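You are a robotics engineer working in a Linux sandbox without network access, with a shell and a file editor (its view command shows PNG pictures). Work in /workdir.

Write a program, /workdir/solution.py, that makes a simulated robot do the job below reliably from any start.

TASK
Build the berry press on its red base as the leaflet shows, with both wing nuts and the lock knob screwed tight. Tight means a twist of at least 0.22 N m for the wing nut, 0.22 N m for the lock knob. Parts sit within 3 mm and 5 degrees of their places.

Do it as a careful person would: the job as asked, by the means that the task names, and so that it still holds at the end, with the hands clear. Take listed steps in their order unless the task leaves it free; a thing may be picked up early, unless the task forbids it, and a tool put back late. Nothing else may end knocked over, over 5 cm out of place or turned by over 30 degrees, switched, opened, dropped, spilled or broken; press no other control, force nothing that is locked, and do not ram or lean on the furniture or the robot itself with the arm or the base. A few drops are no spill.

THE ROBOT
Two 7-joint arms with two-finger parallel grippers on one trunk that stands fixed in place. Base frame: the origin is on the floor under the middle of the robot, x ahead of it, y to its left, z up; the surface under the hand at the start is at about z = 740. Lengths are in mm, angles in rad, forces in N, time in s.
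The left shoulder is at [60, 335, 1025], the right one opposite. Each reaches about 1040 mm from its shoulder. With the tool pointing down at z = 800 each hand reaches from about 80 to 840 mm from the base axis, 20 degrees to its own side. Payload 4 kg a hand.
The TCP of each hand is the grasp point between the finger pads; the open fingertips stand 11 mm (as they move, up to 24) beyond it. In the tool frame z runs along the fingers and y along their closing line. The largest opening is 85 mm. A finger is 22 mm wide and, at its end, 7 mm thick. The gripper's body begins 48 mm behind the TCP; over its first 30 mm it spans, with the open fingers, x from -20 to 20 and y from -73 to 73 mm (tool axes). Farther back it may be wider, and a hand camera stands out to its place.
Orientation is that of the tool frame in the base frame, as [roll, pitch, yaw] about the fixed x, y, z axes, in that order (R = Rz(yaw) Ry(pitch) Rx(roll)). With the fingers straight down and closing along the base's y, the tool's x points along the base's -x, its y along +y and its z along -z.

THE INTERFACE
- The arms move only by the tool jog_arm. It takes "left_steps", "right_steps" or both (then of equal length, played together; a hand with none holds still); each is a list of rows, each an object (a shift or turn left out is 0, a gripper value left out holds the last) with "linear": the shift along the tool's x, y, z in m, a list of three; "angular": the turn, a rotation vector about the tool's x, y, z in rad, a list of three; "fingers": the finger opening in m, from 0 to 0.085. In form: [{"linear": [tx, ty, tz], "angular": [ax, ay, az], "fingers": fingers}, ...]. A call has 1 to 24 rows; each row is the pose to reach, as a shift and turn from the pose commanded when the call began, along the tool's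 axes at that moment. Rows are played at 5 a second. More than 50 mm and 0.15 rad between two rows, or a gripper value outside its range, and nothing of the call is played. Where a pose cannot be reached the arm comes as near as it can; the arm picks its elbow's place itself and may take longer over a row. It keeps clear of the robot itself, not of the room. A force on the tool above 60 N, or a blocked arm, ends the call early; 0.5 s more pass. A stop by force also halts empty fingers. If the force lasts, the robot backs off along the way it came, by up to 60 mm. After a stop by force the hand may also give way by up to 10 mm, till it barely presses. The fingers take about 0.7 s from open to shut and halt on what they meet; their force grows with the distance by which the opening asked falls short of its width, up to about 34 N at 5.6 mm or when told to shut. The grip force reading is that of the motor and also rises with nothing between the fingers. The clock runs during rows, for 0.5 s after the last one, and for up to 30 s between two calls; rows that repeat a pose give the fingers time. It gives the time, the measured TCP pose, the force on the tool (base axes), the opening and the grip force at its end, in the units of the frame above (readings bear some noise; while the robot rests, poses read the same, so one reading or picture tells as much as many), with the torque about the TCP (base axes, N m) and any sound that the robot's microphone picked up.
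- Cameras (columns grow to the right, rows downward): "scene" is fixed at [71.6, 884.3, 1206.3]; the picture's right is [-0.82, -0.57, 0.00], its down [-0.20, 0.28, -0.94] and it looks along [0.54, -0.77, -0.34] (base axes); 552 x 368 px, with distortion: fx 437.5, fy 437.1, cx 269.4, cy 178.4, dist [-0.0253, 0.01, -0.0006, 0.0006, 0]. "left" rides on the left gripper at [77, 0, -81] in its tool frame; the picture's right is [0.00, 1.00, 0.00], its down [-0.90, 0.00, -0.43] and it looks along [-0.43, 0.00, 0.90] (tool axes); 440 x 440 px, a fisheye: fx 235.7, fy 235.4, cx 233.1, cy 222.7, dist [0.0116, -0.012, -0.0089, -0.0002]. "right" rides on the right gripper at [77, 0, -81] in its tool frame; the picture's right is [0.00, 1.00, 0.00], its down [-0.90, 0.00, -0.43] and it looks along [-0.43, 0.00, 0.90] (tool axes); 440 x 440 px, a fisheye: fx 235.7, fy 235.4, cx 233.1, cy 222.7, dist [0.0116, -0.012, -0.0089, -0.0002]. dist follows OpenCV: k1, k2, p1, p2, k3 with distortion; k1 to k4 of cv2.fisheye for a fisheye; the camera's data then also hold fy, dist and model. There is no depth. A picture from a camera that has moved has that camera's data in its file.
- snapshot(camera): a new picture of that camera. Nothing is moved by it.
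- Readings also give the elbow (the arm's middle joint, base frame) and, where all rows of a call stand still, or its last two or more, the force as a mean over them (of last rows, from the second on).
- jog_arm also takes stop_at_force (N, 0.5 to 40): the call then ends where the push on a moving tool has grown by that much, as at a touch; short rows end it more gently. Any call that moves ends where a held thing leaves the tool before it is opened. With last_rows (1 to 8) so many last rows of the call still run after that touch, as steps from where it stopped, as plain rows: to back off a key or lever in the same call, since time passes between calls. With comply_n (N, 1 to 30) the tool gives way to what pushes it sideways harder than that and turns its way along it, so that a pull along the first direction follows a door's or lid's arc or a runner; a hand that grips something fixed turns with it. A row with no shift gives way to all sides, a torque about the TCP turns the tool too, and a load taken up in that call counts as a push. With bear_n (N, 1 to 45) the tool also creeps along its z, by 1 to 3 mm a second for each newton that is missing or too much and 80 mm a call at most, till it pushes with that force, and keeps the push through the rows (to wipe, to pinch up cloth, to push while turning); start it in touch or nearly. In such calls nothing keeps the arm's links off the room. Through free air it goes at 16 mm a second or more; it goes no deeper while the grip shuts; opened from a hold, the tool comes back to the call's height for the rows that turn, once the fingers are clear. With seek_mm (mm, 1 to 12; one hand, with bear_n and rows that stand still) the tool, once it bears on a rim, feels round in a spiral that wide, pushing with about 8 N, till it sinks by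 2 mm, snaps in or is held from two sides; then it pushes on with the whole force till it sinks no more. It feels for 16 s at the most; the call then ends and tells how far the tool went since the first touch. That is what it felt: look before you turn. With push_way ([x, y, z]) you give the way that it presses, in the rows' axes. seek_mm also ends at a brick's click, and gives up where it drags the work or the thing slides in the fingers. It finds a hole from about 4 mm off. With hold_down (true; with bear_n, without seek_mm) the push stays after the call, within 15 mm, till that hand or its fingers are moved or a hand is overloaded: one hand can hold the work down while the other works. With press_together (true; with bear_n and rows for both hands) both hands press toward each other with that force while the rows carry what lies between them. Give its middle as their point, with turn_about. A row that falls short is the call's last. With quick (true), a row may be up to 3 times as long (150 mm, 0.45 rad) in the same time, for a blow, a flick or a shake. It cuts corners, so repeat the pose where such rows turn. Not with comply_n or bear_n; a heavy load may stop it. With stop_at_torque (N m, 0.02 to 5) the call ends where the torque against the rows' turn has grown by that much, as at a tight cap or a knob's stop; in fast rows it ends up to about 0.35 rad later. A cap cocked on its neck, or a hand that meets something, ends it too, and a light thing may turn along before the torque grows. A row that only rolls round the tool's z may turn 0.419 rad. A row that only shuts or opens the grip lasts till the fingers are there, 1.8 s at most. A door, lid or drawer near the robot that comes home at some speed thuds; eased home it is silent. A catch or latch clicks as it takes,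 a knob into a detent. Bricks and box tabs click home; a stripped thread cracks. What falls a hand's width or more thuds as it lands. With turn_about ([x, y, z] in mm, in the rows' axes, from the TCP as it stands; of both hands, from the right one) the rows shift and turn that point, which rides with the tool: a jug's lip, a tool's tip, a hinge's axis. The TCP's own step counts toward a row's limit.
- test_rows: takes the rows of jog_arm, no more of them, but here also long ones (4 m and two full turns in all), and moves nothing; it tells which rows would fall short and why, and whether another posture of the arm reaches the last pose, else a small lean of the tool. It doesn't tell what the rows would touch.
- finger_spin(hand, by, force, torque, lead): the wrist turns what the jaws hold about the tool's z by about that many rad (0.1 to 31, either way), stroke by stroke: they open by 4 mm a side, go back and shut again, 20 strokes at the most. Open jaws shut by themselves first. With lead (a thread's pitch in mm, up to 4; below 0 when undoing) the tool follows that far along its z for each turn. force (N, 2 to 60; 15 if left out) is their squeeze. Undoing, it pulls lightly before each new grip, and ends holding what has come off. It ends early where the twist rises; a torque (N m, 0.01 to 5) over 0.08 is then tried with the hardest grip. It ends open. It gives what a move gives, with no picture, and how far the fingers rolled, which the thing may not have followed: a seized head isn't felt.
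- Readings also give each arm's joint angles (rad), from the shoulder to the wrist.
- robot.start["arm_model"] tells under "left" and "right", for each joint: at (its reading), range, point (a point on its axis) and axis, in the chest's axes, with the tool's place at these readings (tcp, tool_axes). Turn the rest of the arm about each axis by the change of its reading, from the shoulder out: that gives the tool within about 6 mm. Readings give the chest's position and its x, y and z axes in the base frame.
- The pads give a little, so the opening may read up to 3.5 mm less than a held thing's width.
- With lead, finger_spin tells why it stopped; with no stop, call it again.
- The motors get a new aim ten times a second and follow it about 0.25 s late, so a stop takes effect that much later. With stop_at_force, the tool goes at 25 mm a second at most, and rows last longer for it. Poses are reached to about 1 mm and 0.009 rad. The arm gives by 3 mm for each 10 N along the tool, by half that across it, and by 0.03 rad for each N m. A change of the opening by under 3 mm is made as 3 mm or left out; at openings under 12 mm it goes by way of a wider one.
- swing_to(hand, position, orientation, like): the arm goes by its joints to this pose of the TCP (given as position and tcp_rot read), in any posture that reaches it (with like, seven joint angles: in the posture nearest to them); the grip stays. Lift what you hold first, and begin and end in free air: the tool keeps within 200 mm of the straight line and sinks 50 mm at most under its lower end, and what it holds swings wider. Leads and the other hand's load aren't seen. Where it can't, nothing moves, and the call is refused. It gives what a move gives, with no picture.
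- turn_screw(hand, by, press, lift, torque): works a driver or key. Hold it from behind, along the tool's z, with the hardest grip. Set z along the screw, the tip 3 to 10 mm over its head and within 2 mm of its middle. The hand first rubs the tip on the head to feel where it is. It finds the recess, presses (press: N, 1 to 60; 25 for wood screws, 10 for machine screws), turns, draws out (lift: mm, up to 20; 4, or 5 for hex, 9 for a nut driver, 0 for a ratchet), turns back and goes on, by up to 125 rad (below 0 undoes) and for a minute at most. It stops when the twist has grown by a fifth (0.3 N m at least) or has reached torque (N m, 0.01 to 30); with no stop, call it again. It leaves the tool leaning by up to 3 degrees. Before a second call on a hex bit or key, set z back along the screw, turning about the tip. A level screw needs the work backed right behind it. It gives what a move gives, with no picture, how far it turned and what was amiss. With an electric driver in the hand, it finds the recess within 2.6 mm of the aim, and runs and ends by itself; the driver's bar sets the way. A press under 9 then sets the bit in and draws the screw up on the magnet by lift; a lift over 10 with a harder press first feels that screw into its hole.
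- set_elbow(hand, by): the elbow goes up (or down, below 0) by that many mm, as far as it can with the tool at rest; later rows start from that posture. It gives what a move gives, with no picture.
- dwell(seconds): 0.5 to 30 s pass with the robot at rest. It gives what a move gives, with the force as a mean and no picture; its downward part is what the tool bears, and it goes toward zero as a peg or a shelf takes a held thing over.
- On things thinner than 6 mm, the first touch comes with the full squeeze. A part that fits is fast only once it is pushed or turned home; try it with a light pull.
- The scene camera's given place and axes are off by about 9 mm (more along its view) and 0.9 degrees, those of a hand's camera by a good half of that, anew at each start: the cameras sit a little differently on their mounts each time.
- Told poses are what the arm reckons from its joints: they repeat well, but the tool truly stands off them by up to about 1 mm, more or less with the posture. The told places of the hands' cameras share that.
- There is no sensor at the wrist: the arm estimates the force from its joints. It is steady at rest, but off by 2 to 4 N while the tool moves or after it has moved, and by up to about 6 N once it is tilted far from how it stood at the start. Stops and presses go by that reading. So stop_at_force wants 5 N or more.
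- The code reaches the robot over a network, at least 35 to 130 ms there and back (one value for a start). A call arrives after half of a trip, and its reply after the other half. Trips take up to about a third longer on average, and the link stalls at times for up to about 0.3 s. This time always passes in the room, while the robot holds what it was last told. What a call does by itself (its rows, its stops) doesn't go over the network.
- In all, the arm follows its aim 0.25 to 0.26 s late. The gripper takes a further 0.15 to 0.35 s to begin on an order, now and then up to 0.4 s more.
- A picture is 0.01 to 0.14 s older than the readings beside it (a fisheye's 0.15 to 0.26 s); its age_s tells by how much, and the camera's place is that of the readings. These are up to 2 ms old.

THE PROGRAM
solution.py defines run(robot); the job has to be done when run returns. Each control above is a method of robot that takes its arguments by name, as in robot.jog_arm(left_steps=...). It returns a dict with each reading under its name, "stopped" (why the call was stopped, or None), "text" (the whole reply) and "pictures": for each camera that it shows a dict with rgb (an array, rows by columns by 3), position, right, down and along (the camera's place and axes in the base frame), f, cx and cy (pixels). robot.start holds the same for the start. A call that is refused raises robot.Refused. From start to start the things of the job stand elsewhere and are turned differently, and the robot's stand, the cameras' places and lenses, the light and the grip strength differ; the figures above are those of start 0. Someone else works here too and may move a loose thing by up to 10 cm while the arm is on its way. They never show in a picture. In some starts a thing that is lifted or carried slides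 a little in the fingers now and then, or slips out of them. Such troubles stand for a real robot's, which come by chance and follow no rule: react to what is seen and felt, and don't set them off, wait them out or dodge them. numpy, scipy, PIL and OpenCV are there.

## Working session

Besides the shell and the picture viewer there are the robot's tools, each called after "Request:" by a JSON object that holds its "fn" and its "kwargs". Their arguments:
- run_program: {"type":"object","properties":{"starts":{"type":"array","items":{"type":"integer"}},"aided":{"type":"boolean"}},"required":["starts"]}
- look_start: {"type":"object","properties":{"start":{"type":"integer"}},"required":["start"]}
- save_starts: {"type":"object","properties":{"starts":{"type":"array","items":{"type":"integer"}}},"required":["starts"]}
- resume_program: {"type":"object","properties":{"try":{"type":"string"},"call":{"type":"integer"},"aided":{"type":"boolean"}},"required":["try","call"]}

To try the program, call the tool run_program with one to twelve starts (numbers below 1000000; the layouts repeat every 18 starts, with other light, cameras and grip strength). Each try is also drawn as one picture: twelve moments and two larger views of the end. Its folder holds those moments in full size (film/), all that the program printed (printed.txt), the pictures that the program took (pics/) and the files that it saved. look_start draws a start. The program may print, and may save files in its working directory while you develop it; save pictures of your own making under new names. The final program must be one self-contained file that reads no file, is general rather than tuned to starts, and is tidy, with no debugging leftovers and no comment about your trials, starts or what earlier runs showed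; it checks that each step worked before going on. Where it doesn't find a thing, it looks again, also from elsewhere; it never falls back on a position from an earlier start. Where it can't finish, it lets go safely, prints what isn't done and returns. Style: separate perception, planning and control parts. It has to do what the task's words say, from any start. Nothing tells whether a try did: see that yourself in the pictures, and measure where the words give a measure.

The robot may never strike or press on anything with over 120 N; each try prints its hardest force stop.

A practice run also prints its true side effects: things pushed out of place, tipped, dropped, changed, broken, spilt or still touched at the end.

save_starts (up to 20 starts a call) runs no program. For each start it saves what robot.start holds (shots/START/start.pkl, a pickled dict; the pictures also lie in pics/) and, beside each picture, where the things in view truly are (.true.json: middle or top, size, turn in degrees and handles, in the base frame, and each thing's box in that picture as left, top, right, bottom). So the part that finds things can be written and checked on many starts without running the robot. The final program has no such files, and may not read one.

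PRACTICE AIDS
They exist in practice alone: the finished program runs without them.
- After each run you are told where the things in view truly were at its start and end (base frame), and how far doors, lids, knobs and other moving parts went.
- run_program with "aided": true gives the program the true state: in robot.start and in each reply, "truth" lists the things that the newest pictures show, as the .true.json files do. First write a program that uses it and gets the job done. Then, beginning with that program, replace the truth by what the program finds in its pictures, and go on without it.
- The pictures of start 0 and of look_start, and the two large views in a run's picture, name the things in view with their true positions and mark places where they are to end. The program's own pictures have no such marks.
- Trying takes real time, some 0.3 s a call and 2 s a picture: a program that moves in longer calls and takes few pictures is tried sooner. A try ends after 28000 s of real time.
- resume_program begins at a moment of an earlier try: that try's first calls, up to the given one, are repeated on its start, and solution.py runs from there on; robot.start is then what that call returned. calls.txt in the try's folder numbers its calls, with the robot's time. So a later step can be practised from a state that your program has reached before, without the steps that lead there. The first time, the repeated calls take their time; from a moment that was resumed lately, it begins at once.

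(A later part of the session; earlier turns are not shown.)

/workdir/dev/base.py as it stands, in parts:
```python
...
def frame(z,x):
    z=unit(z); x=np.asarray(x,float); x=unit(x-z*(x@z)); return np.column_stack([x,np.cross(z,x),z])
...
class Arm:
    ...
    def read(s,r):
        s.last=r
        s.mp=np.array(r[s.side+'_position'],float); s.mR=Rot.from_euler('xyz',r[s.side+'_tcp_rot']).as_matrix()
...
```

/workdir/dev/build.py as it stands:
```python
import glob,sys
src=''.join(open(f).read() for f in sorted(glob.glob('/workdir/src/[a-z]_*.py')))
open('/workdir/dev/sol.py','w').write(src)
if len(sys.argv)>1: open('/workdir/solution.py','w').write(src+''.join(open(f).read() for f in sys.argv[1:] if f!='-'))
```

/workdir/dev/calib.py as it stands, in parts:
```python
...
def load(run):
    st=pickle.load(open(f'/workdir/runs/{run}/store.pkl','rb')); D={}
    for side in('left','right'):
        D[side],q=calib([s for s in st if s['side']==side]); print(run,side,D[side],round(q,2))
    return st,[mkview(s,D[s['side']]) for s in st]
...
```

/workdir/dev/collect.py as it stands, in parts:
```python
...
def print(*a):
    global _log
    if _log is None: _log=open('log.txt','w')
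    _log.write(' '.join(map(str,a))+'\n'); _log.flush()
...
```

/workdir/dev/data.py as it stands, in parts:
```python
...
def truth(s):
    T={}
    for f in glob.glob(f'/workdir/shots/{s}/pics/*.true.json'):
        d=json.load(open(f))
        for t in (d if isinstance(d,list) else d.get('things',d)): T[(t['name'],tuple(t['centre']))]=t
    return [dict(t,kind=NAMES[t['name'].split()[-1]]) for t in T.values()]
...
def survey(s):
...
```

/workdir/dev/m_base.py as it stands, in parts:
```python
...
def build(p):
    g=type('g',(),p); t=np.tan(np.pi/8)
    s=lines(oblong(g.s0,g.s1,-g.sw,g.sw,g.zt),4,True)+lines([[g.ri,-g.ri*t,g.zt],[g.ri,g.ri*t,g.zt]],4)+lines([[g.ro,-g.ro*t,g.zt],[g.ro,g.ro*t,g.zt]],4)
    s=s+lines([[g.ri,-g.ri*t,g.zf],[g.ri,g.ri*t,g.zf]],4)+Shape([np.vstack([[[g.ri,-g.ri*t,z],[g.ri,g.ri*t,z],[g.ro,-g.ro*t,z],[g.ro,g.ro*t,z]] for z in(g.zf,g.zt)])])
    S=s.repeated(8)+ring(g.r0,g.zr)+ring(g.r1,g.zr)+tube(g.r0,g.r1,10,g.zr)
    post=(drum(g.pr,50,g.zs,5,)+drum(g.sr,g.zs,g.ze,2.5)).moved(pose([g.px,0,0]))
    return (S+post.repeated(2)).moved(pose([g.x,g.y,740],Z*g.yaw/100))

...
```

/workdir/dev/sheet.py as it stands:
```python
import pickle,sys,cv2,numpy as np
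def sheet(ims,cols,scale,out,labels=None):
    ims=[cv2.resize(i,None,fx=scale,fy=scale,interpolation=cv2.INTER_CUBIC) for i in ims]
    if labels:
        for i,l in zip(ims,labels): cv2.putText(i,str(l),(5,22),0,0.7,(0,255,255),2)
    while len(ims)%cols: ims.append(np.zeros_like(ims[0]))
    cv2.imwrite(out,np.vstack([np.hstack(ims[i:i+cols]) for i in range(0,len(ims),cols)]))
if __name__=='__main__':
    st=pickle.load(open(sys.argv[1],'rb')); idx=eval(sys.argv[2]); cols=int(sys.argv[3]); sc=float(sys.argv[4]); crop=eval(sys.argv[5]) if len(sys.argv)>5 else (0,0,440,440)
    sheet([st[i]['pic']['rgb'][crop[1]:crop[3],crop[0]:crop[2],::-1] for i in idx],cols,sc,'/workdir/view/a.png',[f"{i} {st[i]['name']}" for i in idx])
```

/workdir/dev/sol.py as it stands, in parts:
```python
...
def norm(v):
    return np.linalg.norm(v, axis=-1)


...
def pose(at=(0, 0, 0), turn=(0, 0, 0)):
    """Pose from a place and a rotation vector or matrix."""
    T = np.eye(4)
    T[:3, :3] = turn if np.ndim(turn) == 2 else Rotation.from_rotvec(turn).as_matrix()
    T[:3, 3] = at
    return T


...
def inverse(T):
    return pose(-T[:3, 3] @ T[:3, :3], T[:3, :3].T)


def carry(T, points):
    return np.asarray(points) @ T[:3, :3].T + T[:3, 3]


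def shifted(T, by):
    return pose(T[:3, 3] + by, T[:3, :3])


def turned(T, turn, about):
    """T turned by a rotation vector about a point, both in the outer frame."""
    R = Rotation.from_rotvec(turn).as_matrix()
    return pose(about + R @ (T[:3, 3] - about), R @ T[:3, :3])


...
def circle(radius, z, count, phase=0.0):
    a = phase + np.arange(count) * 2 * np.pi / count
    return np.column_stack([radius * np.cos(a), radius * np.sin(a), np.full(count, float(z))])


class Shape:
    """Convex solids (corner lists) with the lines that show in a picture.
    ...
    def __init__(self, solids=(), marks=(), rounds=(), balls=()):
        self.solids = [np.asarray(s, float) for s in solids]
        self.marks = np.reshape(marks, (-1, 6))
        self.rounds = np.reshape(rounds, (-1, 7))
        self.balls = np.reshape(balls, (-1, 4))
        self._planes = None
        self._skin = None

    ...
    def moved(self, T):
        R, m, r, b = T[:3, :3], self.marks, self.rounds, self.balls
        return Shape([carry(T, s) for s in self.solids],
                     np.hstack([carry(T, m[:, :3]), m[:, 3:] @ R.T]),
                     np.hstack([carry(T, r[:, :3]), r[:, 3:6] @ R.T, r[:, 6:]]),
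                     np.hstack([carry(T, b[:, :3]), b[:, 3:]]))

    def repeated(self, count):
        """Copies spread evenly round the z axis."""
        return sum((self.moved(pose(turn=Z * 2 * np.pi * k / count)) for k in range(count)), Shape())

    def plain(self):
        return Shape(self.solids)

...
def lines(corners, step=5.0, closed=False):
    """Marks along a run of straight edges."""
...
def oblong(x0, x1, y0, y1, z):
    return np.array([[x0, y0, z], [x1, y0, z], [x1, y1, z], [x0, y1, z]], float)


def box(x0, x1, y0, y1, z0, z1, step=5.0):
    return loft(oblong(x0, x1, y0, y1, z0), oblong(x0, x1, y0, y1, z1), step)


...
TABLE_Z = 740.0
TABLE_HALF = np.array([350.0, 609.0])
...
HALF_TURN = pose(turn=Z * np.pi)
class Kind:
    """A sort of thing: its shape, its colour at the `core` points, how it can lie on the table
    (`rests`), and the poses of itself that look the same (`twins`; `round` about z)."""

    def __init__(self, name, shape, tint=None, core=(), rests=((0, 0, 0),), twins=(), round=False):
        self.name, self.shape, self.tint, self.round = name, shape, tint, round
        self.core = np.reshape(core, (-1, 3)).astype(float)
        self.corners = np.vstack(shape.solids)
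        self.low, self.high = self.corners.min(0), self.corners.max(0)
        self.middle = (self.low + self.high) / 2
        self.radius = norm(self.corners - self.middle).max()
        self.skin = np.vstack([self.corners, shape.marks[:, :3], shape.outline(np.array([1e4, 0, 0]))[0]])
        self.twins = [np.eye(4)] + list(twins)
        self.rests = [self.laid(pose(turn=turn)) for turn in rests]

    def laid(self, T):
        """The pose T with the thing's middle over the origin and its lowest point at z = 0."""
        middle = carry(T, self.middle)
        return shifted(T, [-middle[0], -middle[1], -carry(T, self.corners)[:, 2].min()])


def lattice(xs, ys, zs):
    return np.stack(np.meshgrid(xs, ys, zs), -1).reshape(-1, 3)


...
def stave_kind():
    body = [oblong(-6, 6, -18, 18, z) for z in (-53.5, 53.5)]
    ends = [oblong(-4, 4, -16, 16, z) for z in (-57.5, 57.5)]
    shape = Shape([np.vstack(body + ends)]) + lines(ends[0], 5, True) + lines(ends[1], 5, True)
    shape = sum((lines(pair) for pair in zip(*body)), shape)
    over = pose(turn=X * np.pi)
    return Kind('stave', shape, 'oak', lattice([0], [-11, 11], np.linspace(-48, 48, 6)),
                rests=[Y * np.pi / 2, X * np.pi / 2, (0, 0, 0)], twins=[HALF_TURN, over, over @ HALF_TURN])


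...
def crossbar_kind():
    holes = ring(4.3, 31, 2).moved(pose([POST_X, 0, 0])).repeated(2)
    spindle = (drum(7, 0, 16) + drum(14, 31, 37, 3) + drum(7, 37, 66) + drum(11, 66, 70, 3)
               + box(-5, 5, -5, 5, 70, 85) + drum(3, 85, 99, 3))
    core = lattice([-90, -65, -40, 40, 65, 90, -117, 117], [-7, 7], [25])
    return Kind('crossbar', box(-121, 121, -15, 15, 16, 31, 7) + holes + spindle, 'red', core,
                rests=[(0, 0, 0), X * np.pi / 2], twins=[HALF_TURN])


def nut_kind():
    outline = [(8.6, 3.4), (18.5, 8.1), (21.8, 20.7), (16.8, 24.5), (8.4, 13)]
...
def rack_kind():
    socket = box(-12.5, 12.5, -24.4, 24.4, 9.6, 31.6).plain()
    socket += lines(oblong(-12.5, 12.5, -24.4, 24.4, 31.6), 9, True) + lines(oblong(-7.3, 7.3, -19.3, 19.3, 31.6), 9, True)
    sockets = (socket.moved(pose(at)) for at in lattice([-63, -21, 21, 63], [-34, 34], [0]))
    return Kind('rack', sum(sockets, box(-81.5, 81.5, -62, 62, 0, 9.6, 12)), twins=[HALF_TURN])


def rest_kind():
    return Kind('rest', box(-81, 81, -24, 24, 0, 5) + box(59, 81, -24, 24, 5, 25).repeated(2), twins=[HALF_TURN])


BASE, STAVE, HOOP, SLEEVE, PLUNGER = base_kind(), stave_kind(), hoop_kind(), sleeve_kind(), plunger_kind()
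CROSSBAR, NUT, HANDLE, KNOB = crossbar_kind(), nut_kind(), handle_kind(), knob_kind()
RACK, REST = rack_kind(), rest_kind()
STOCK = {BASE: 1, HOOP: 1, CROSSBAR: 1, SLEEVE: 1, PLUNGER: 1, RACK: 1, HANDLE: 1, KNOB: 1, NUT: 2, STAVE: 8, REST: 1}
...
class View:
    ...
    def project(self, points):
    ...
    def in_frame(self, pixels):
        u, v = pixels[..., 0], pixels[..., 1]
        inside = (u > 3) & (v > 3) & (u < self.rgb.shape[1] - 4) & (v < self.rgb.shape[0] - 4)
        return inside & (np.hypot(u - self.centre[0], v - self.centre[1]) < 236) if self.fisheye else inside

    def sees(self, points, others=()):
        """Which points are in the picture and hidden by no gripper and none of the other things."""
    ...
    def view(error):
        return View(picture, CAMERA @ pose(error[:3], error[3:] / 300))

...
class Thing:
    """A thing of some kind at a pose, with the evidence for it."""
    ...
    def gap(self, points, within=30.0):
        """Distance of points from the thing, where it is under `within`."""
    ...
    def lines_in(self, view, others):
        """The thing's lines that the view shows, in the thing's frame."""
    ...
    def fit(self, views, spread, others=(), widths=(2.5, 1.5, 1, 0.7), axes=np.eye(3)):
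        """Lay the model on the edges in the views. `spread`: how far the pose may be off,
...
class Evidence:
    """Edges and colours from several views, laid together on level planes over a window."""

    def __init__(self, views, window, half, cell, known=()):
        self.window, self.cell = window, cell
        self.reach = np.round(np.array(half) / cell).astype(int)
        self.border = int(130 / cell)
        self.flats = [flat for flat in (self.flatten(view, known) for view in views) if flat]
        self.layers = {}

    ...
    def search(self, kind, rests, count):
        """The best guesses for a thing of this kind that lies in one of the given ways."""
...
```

View /workdir/view/a.png

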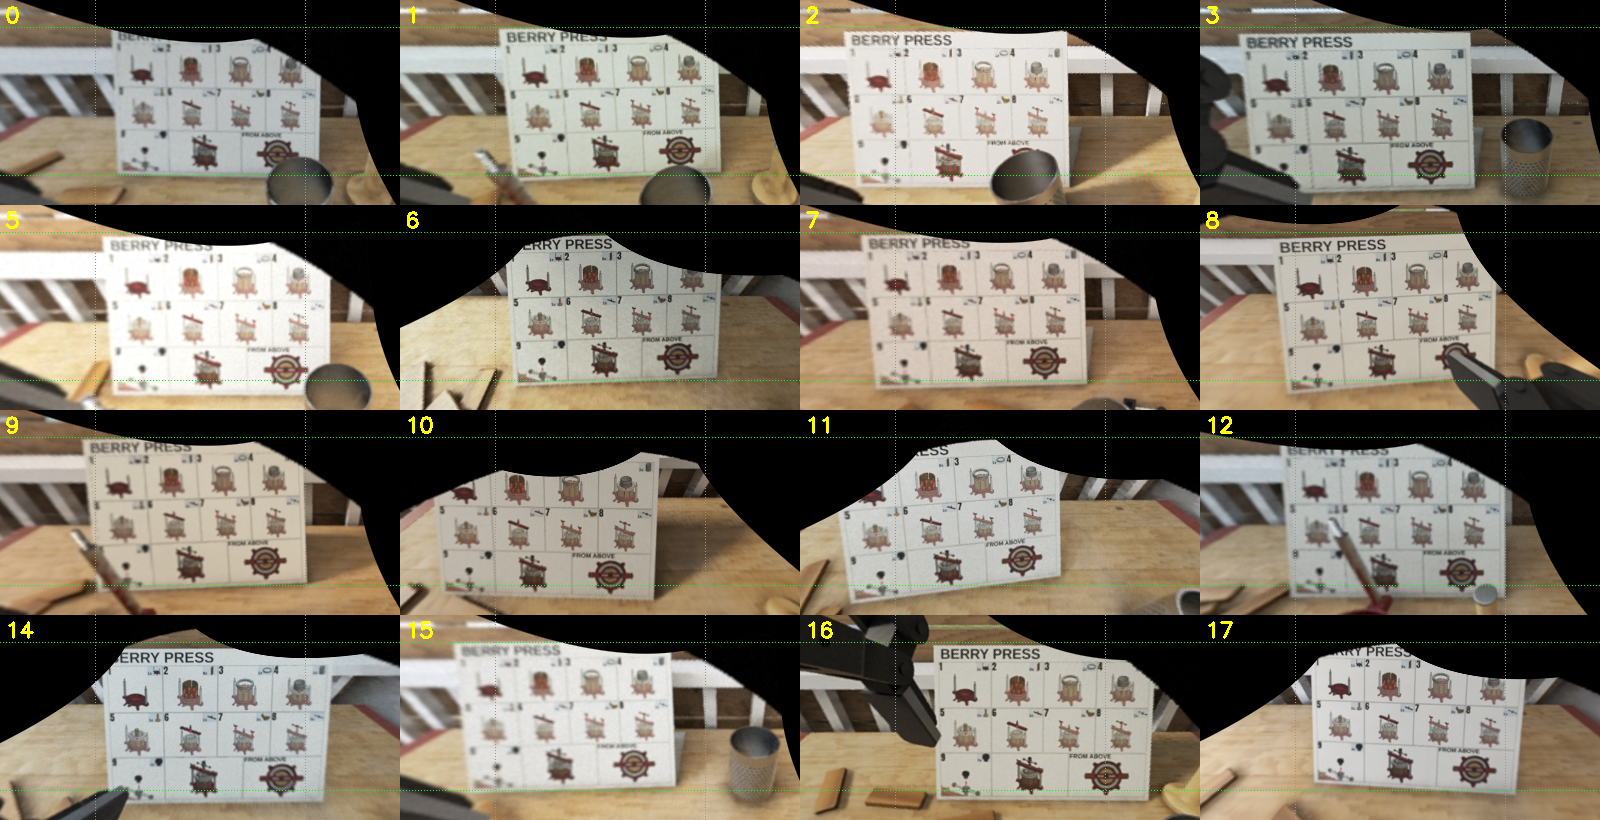

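```bash
cd /workdir; python3 - <<'E'
p='/workdir/src/b_models.py'; s=open(p).read()
s=s.replace('''BASE, STAVE, HOOP,''','''def leaflet_kind():
    sheet = pose([0, 0, 19], Y * 0.59)
    edges = lines([[0, -210, 150], [0, -210, 0], [0, 210, 0], [0, 210, 150]], 15)
    stand = np.vstack([oblong(-14, 190, -213, 213, 0), oblong(-8, 190, -213, 213, 22), oblong(160, 190, -213, 213, 270)])
    core = carry(sheet, lattice([0], [-200, -105, 0, 105, 200], [8, 95]))
    face = carry(sheet, lattice([1, 3], [-209, 209], [1, 296]))
    return Kind('leaflet', Shape([face]) + edges.moved(sheet), 'steel', core), Kind('leaflet stand', Shape([stand]))


def table_kind():
    x, y = TABLE_HALF
    strips = lines([[-x, 560, 0], [x, 560, 0]], 15).repeated(2)
    return Kind('table', box(-x, x, -y, y, -30, 0).plain() + lines(oblong(-x, x, -y, y, 0), 15, True) + strips)


BASE, STAVE, HOOP,''',1)
s=s.replace('''RACK, REST = rack_kind(), rest_kind()''','''RACK, REST, TABLE = rack_kind(), rest_kind(), table_kind()
LEAFLET, LEAFLET_STAND = leaflet_kind()''')
s=s.replace('''    def __init__(self, name, shape, tint=None, core=(), rests=((0, 0, 0),), twins=(), round=False):''','''    def __init__(self, name, shape, tint=None, core=(), rests=((0, 0, 0),), leans=(), twins=(), round=False):''')
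s=s.replace('''        self.rests = [self.laid(pose(turn=turn)) for turn in rests]
''','''        self.rests = [self.laid(pose(turn=turn)) for turn in rests]
        self.leans = [shifted(self.laid(pose(turn=turn) @ self.rests[0]), Z * up) for turn, up in leans]
''')
s=s.replace('''how it can lie on the table
    (`rests`), and the poses''','''how it can lie on the table
    (`rests`) or on other things (`leans`), and the poses''')
s=s.replace('''                rests=[Y * np.pi / 2, X * np.pi / 2, (0, 0, 0)], twins''','''                rests=[Y * np.pi / 2, X * np.pi / 2, (0, 0, 0)], leans=leans, twins''')
s=s.replace('''    over = pose(turn=X * np.pi)
    return Kind('stave\'''','''    over = pose(turn=X * np.pi)
    leans = [(Y * 0.13, 0), (Y * 0.27, 0), (Y * 0.43, 0), (X * 0.4, 0), (X * 0.9, 0),
             (Y * 0, 12), (Y * 0.15, 12), (Y * 0, 23), (Y * 0, 32)]
    return Kind('stave\'''')
s=s.replace('''rests=[(0, 0, 0), X * np.pi / 2], twins=[HALF_TURN])


def nut''','''rests=[(0, 0, 0), X * np.pi / 2], twins=[HALF_TURN],
                leans=[(X * 0, 10), (X * 0.25, 6), (X * 0.6, 0), (Y * 0.13, 0)])


def nut''')
open(p,'w').write(s)
p='/workdir/src/c_perception.py'; s=open(p).read()
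s=s.replace("def __init__(self, views, window, half, cell, known=()):","def __init__(self, views, window, half, cell, known=(), border=130):").replace("int(130 / cell)","int(border / cell)")
s+='''

LEVEL = np.array([5, 5, 0.3, 0.005, 0.005, 0.1])
LOOSE = np.array([5, 5, 6, 0.2, 0.2, 0.1])


def nearest_views(views, point, most=5):
    """The nearest views that have the point in their frame."""
    views = [view for view in views if view.in_frame(view.project(point))]
    return sorted(views, key=lambda view: norm(view.eye - point))[:most]


def clashes(thing, others):
    """Whether the thing would stand inside the table or one of the others."""
    skin = carry(thing.pose, thing.kind.skin)
    if skin[:, 2].min() < TABLE_Z - 5:
        return True
    for other in others:
        if norm(other.middle - thing.middle) < other.kind.radius + thing.kind.radius:
            inner = (other.gap(np.vstack([skin, carry(thing.pose, thing.kind.core)])) < -3).sum()
            inner += (thing.gap(carry(other.pose, np.vstack([other.kind.skin, other.kind.core]))) < -3).sum()
            if inner > 3 or norm(other.middle - thing.middle) < 10 and other.kind is thing.kind:
                return True
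    return False


def best_fit(kind, T, views, others, widths=(2.5, 1.5, 1, 0.7)):
    """Fit a guess, level as it is unless it clearly fits better when let loose."""
    thing = Thing(kind, T)
    views = nearest_views(views, thing.middle)
    thing.fit(views, LEVEL, others, widths)
    if kind.leans and len(views) > 1 and thing.score > 0.2:
        loose = Thing(kind, T).fit(views, LOOSE, others, widths[:1] + widths)
        if loose.score > thing.score + 0.02:
            thing = loose
    thing.views = views
    return thing


def shake(thing, others, rounds):
    """Try to better a doubtful fit from disturbed poses."""
    random = np.random.RandomState(1)
    for _ in range(rounds):
        T = shifted(turned(thing.pose, random.randn(3) * 0.12, thing.middle), random.randn(3) * 4)
        other = Thing(thing.kind, T).fit(thing.views, LOOSE, others)
        if other.score > thing.score + 0.005 and not clashes(other, others):
            other.views, thing = thing.views, other
    return thing


def find_things(views, window, half, cell, wanted, known):
    """Search a window of the table for so many things of each kind as `wanted` says."""
    found = []
    for least, leaning in ((0.58, False), (0.52, True), (0.4, True)):
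        missing = {kind: count - sum(t.kind is kind for t in found) for kind, count in wanted.items()}
        if not any(missing.values()):
            break
        evidence = Evidence(views, window, half, cell, known + found)
        fits = []
        for kind, count in missing.items():
            if count:
                guesses = evidence.search(kind, kind.rests + leaning * kind.leans, count + 2)
                guesses = [T for _, T in guesses if not clashes_deeply(kind, T, known + found)]
                fits += [best_fit(kind, T, views, known + found) for T in guesses[:count + 2 + 4 * leaning]]
        for thing in sorted(fits, key=lambda t: -t.score):
            if missing[thing.kind] and thing.shown > 0.4 and not clashes_deeply(thing.kind, thing.pose, known + found):
                if leaning and thing.kind.leans and 0.35 < thing.score < 0.65 and len(thing.views) > 1:
                    thing = shake(thing, known + found, 6)
                if thing.score > least and not clashes(thing, known + found):
                    found.append(thing)
                    missing[thing.kind] -= 1
    return found


def clashes_deeply(kind, T, others):
    core = carry(T, kind.core if len(kind.core) else kind.corners)
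    return any((other.gap(core) < 0).mean() > 0.3 for other in others)


def find_leaflet(views, table):
    evidence = Evidence(views, table, TABLE_HALF, 6.0, border=270)
    guesses = [Thing(LEAFLET, T) for _, T in evidence.search(LEAFLET, LEAFLET.rests, 5)]
    fits = [guess.fit(views, LEVEL * [4, 4, 9, 4, 4, 1], widths=(6, 4, 3, 2, 1)) for guess in guesses]
    return max(fits, key=lambda thing: thing.score)
'''
open(p,'w').write(s)
E
python3 dev/build.py; cat > dev/t3.py <<'E'
from data import *
from sol import *
cv2.setNumThreads(1)
for s in map(int,sys.argv[1:]):
    table,V=survey(s); t0=time.time(); tr=truth(s)
    table=Thing(TABLE,table).fit(V,[20,20,.01,1e-4,1e-4,.05],widths=(8,6,4,3,2,1)).pose
    L=find_leaflet(V,table); t1=time.time()
    F=find_things(V,table,TABLE_HALF,3.0,STOCK,[L]); out=''
    for th in sorted(F,key=lambda t:t.kind.name):
        c=th.middle-(th.pose[:3,1]*0); d=[norm(c-t['centre']) for t in tr if t['kind']==th.kind.name]
        out+=f" {th.kind.name.split()[-1][:3]} {th.score:.2f}"+(f"/d{min(d):.0f}" if d and min(d)>(2 if th.kind is not BASE else 14) else '')
    l=inverse(table)@L.pose
    print(s,f'{t1-t0:.0f}s {time.time()-t1:.0f}s n={len(F)} leaf {L.score:.2f}',l[:3,3].round(),out,flush=True)
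    pickle.dump((table,L.pose,[(t.kind.name,t.pose,t.score) for t in F]),open(f'/workdir/dev/cache_world{s}.pkl','wb'))
E
cd dev; export OMP_NUM_THREADS=1 OPENBLAS_NUM_THREADS=1; (python3 t3.py 0 1 2 3 5 6 7 8 > /tmp/a & python3 t3.py 9 10 11 12 14 15 16 17 >/tmp/b; wait; cat /tmp/a /tmp/b)
```

```text
0 1s 8s n=19 leaf 0.71 [130. -26. -15.]  bas 0.69 cro 0.68 han 0.68 hoo 0.85 kno 0.67 plu 0.59 rac 0.85 res 0.63 sle 0.59 sta 0.81 sta 0.76 sta 0.73 sta 0.72 sta 0.69 sta 0.69 sta 0.66 sta 0.64 nut 0.66 nut 0.61
1 1s 13s n=19 leaf 0.77 [129. -33. -15.]  bas 0.73 cro 0.70 han 0.69 hoo 0.73 kno 0.65 plu 0.60 rac 0.81 res 0.61 sle 0.60 sta 0.72 sta 0.71 sta 0.71 sta 0.70 sta 0.66 sta 0.65 sta 0.64 sta 0.77 nut 0.72 nut 0.71
2 1s 16s n=18 leaf 0.69 [105.  72. -14.]  bas 0.60 cro 0.69 han 0.67 hoo 0.84 kno 0.56 plu 0.63 rac 0.78 sle 0.54 sta 0.83 sta 0.73 sta 0.71 sta 0.70/d4 sta 0.70/d3 sta 0.69/d2 sta 0.69 sta 0.69 nut 0.71 nut 0.69
3 1s 21s n=17 leaf 0.83 [ 96.  60. -15.]  bas 0.59 cro 0.73 han 0.74 hoo 0.82 kno 0.57 plu 0.67/d2 rac 0.76 res 0.43 sle 0.50 sta 0.72 sta 0.70 sta 0.70 sta 0.64/d4 sta 0.59 sta 0.62 nut 0.74 nut 0.70
5 1s 17s n=17 leaf 0.70 [ 97. -48. -15.]  bas 0.67 cro 0.67 han 0.65 hoo 0.80 kno 0.67 plu 0.55 rac 0.84 sta 0.76 sta 0.76 sta 0.74/d3 sta 0.73 sta 0.70 sta 0.70 sta 0.70 sta 0.65/d345 nut 0.64 nut 0.60
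6 1s 21s n=19 leaf 0.42 [-350.  228.  -21.]  bas 0.72 cro 0.62 han 0.68 hoo 0.67 kno 0.57 plu 0.54 rac 0.83 res 0.58 sle 0.47 sta 0.78 sta 0.77 sta 0.74 sta 0.72 sta 0.71/d2 sta 0.65/d226 sta 0.59 sta 0.75 nut 0.67 nut 0.66
7 1s 19s n=18 leaf 0.88 [117.  39. -14.]  bas 0.62 cro 0.70 han 0.72 hoo 0.85 kno 0.54 plu 0.64 rac 0.79 sle 0.63 sta 0.83 sta 0.75 sta 0.71 sta 0.70 sta 0.67 sta 0.66 sta 0.65 sta 0.58 nut 0.75 nut 0.71
8 1s 10s n=19 leaf 0.72 [119.  10. -15.]  bas 0.66 cro 0.67 han 0.76 hoo 0.85 kno 0.63 plu 0.57 rac 0.78 res 0.60 sle 0.65 sta 0.77 sta 0.76 sta 0.73 sta 0.72 sta 0.71 sta 0.63 sta 0.63 sta 0.60 nut 0.74 nut 0.66
9 1s 20s n=19 leaf 0.77 [ -22. -639.  -23.]  bas 0.69 cro 0.65 han 0.63 hoo 0.82 kno 0.51 plu 0.65 rac 0.65 res 0.42 sle 0.60 sta 0.75/d2 sta 0.74 sta 0.70 sta 0.69 sta 0.65 sta 0.63 sta 0.61/d3 sta 0.44/d303 nut 0.66 nut 0.66
10 1s 16s n=19 leaf 0.67 [107. 104. -15.]  bas 0.68 cro 0.64 han 0.58 hoo 0.71 kno 0.47 plu 0.53 rac 0.74 res 0.62 sle 0.43 sta 0.76/d3 sta 0.72/d2 sta 0.67/d4 sta 0.66/d4 sta 0.64/d4 sta 0.61/d2 sta 0.58 sta 0.52/d283 nut 0.62 nut 0.62
11 1s 15s n=18 leaf 0.77 [119.  76. -15.]  bas 0.70 cro 0.67 han 0.73 hoo 0.85 kno 0.61 plu 0.60 rac 0.78 res 0.58 sta 0.74 sta 0.73 sta 0.72 sta 0.71 sta 0.67 sta 0.64 sta 0.62 sta 0.67 nut 0.73 nut 0.72
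12 1s 17s n=18 leaf 0.44 [-102. -641.  -20.]  bas 0.75 cro 0.67 han 0.69 hoo 0.86 kno 0.67 plu 0.62 rac 0.81 res 0.66 sle 0.66 sta 0.77 sta 0.73 sta 0.72 sta 0.72 sta 0.71 sta 0.68 sta 0.64 nut 0.68 nut 0.66
14 1s 22s n=19 leaf 0.64 [108. -32. -14.]  bas 0.65 cro 0.49/d52 han 0.79 hoo 0.76 kno 0.55 plu 0.66 rac 0.71 res 0.67 sle 0.65 sta 0.72 sta 0.67 sta 0.66 sta 0.66 sta 0.65/d3 sta 0.64 sta 0.63 sta 0.63 nut 0.75 nut 0.62
15 1s 24s n=17 leaf 0.80 [134.  65. -15.]  bas 0.66 cro 0.61 han 0.68 hoo 0.76 kno 0.48 plu 0.58 rac 0.76 sle 0.45 sta 0.70 sta 0.69 sta 0.67 sta 0.64 sta 0.58 sta 0.61 sta 0.55 nut 0.71 nut 0.67
16 1s 18s n=19 leaf 0.82 [109. -82. -15.]  bas 0.81 cro 0.68 han 0.60 hoo 0.84 kno 0.61 plu 0.64 rac 0.80 res 0.45 sle 0.53 sta 0.78 sta 0.70 sta 0.69 sta 0.68 sta 0.67 sta 0.65 sta 0.61/d2 sta 0.68 nut 0.72 nut 0.62
17 1s 19s n=19 leaf 0.47 [-123. -641.  -18.]  bas 0.69 cro 0.76 han 0.71 hoo 0.80 kno 0.58 plu 0.70 rac 0.77 res 0.62 sle 0.59/d3 sta 0.72 sta 0.70 sta 0.69 sta 0.67 sta 0.64 sta 0.60 sta 0.60 sta 0.43/d12 nut 0.76 nut 0.72
```

```bash
cd /workdir; python3 - <<'E'
p='/workdir/src/b_models.py'; s=open(p).read()
a=s.index('def leaflet_kind'); b=s.index('def table_kind')
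s=s[:a]+'''def leaflet_kind():
    sheet = pose([0, 0, 19], Y * 0.59)
    edges = lines([[0, -210, 150], [0, -210, 0], [0, 210, 0], [0, 210, 150]], 15).moved(sheet)
    stand = np.vstack([oblong(0, 170, -210, 210, 0), carry(sheet, lattice([0], [-210, 210], [0, 297]))])
    return Kind('leaflet', Shape([stand]) + edges, 'steel', carry(sheet, lattice([0], [-200, -105, 0, 105, 200], [8, 95])))


'''+s[b:]
s=s.replace("RACK, REST, TABLE = rack_kind(), rest_kind(), table_kind()\nLEAFLET, LEAFLET_STAND = leaflet_kind()","RACK, REST, LEAFLET, TABLE = rack_kind(), rest_kind(), leaflet_kind(), table_kind()")
open(p,'w').write(s)
p='/workdir/src/c_perception.py'; s=open(p).read()
s=s.replace("Evidence(views, table, TABLE_HALF, 6.0, border=270)","Evidence(views, table, TABLE_HALF - [60, 200], 6.0, border=270)")
open(p,'w').write(s)
E
cat >> dev/data.py <<'E'
def overlay(view,things,centre=None,span=200,size=440,others=()):
    import sol,cv2
    if centre is None: M=np.eye(3)[:2]*size/440
    else:
        c=view.project(np.array(centre,float)); k=size/(span*235/np.linalg.norm(view.eye-centre)); M=np.array([[k,0,size/2-k*c[0]],[0,k,size/2-k*c[1]]])
    im=cv2.warpAffine(np.clip(view.rgb*view.gain,0,255).astype(np.uint8)[...,::-1],M,(size,size),flags=cv2.INTER_CUBIC)
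    for i,t in enumerate(things):
        P,_,_=t.lines_in(view,others)
        if len(P):
            for p in view.project(sol.carry(t.pose,P))@M[:,:2].T+M[:,2]: cv2.circle(im,tuple(int(a*16) for a in p),14,[(0,255,0),(255,0,0),(255,0,255),(255,255,0)][i%4],-1,cv2.LINE_AA,4)
    return im
def world(s):
    import sol
    table,L,F=pickle.load(open(f'/workdir/dev/cache_world{s}.pkl','rb')); K={k.name:k for k in sol.STOCK}; out=[sol.Thing(sol.LEAFLET,L)]
    for n,T,sc in F: t=sol.Thing(K[n],T); t.support=sc; t.colour=1; out.append(t)
    return table,out
E
cat > dev/t3.py <<'E'
from data import *
from sol import *
cv2.setNumThreads(1)
for s in map(int,sys.argv[1:]):
    table,V=survey(s); t0=time.time(); tr=truth(s)
    table=Thing(TABLE,table).fit(V,[20,20,.01,1e-4,1e-4,.05],widths=(8,6,4,3,2,1)).pose
    L=find_leaflet(V,table); t1=time.time()
    F=find_things(V,table,TABLE_HALF,3.0,STOCK,[L]); out=''
    for th in sorted(F,key=lambda t:t.kind.name):
        c=th.middle; d=[norm(c-t['centre']) for t in tr if t['kind']==th.kind.name]; bad=d and min(d)>(3.5 if th.kind is not BASE else 15)
        if bad or th.score<.55: out+=f" {th.kind.name.split()[-1][:3]} {th.score:.2f}"+(f"/d{min(d):.0f}@{c.round()}" if bad else '')
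    l=inverse(table)@L.pose
    miss=[(t['kind'],t['centre']) for t in tr if not any(norm(th.middle-t['centre'])<15 and th.kind.name==t['kind'] for th in F)]+[k.name for k in(REST,RACK,KNOB) if not any(t.kind is k for t in F)]
    print(s,f'{time.time()-t1:.0f}s n={len(F)} leaf {L.score:.2f}',l[:3,3].round(),out,'MISS' if miss else '',*miss,flush=True)
    pickle.dump((table,L.pose,[(t.kind.name,t.pose,t.score) for t in F]),open(f'/workdir/dev/cache_world{s}.pkl','wb'))
E
cat > dev/all.sh <<'E'
#!/bin/bash
# run a per-layout script on all surveys in two processes
export OMP_NUM_THREADS=1 OPENBLAS_NUM_THREADS=1; cd /workdir/dev; python3 build.py
python3 $1 0 1 2 3 5 6 7 8 > /tmp/a 2>&1 & python3 $1 9 10 11 12 14 15 16 17 >/tmp/b 2>&1; wait; cat /tmp/a /tmp/b
E
chmod +x dev/all.sh; dev/all.sh t3.py
```

```text
0 8s n=19 leaf 0.71 [130. -26. -15.]  
1 13s n=19 leaf 0.77 [129. -33. -15.]  
2 16s n=18 leaf 0.70 [105.  72. -14.]  sle 0.54 sta 0.70/d4@[624. 572. 745.] MISS rest
3 20s n=17 leaf 0.83 [ 96.  60. -15.]  res 0.43 sle 0.50 sta 0.64/d4@[441.  39. 746.] MISS ('stave', [740.0, -47.0, 746.0]) ('stave', [487.0, -27.0, 746.0])
5 17s n=17 leaf 0.70 [ 97. -48. -15.]  plu 0.55 sta 0.65/d345@[917. 633. 805.] MISS ('stave', [746.0, -102.0, 746.0]) ('sleeve', [762.0, -242.0, 802.0]) rest
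6 20s n=19 leaf 0.67 [123. -35. -14.]  plu 0.54 sle 0.47 sta 0.65/d226@[1072.  337.  757.] MISS ('stave', [830.0, 160.0, 746.0])
7 15s n=18 leaf 0.88 [117.  39. -14.]  kno 0.54 MISS rest
8 10s n=19 leaf 0.74 [119.  11. -15.]  
9 21s n=19 leaf 0.69 [126.  -3. -14.]  kno 0.51 res 0.42 sta 0.44/d303@[1087.  491.  758.] MISS ('stave', [757.0, 279.0, 778.0])
10 15s n=19 leaf 0.73 [107. 105. -14.]  kno 0.47 plu 0.53 sle 0.43 sta 0.67/d4@[ 469. -329.  746.] sta 0.66/d4@[ 649. -561.  747.] sta 0.64/d4@[ 800. -503.  745.] sta 0.56/d283@[1147. -532.  758.] MISS ('stave', [774.0, -272.0, 751.0])
11 14s n=18 leaf 0.77 [119.  76. -14.]  MISS ('sleeve', [789.0, -339.0, 802.0])
12 17s n=19 leaf 0.74 [104.  -0. -14.]  sta 0.45/d244@[1090.  539.  758.] MISS ('stave', [712.0, 212.0, 746.0])
14 21s n=19 leaf 0.65 [108. -32. -14.]  cro 0.49/d52@[ 436. -268.  755.] kno 0.55 MISS ('crossbar', [384.0, -271.0, 755.0])
15 20s n=17 leaf 0.80 [134.  65. -15.]  kno 0.48 sle 0.45 MISS ('stave', [556.0, 41.0, 746.0]) rest
16 18s n=19 leaf 0.84 [110. -82. -15.]  res 0.45 sle 0.53 
17 17s n=19 leaf 0.68 [128. -23. -14.]  sta 0.43/d12@[810. 150. 758.] MISS ('stave', [699.0, 14.0, 746.0])
```

```bash
cd /workdir/dev; cat > t5.py <<'E'
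from data import *
from sol import *
from sheet import sheet
ims=[];lab=[]
for a in sys.argv[1:]:
    s,c,*sp=a.split(':'); s=int(s); c=np.array(eval(c),float); table,V=survey(s); _,F=world(s)
    vs=[v for v in nearest_views(V,c,9) if v.sees(c[None])[0]]
    for v in vs[:1]: ims.append(overlay(v,F,c,int(sp[0]) if sp else 260,400,F)); lab.append(f'{s} n{len(vs)}')
sheet(ims,4,1,'../view/a.png',lab)
E
python3 t5.py 2:452,-300,760:400 3:740,-47,746 3:487,-27,746 5:760,-170,760:360 6:830,160,746 7:518,-232,760:400 9:757,279,778 10:774,-272,751 11:789,-339,802 12:712,212,746 14:384,-271,755:400 15:556,41,746 15:495,-330,760:400 17:699,14,746 9:475,-253,760:400 16:654,196,760:400
```

```text
(no output)
```

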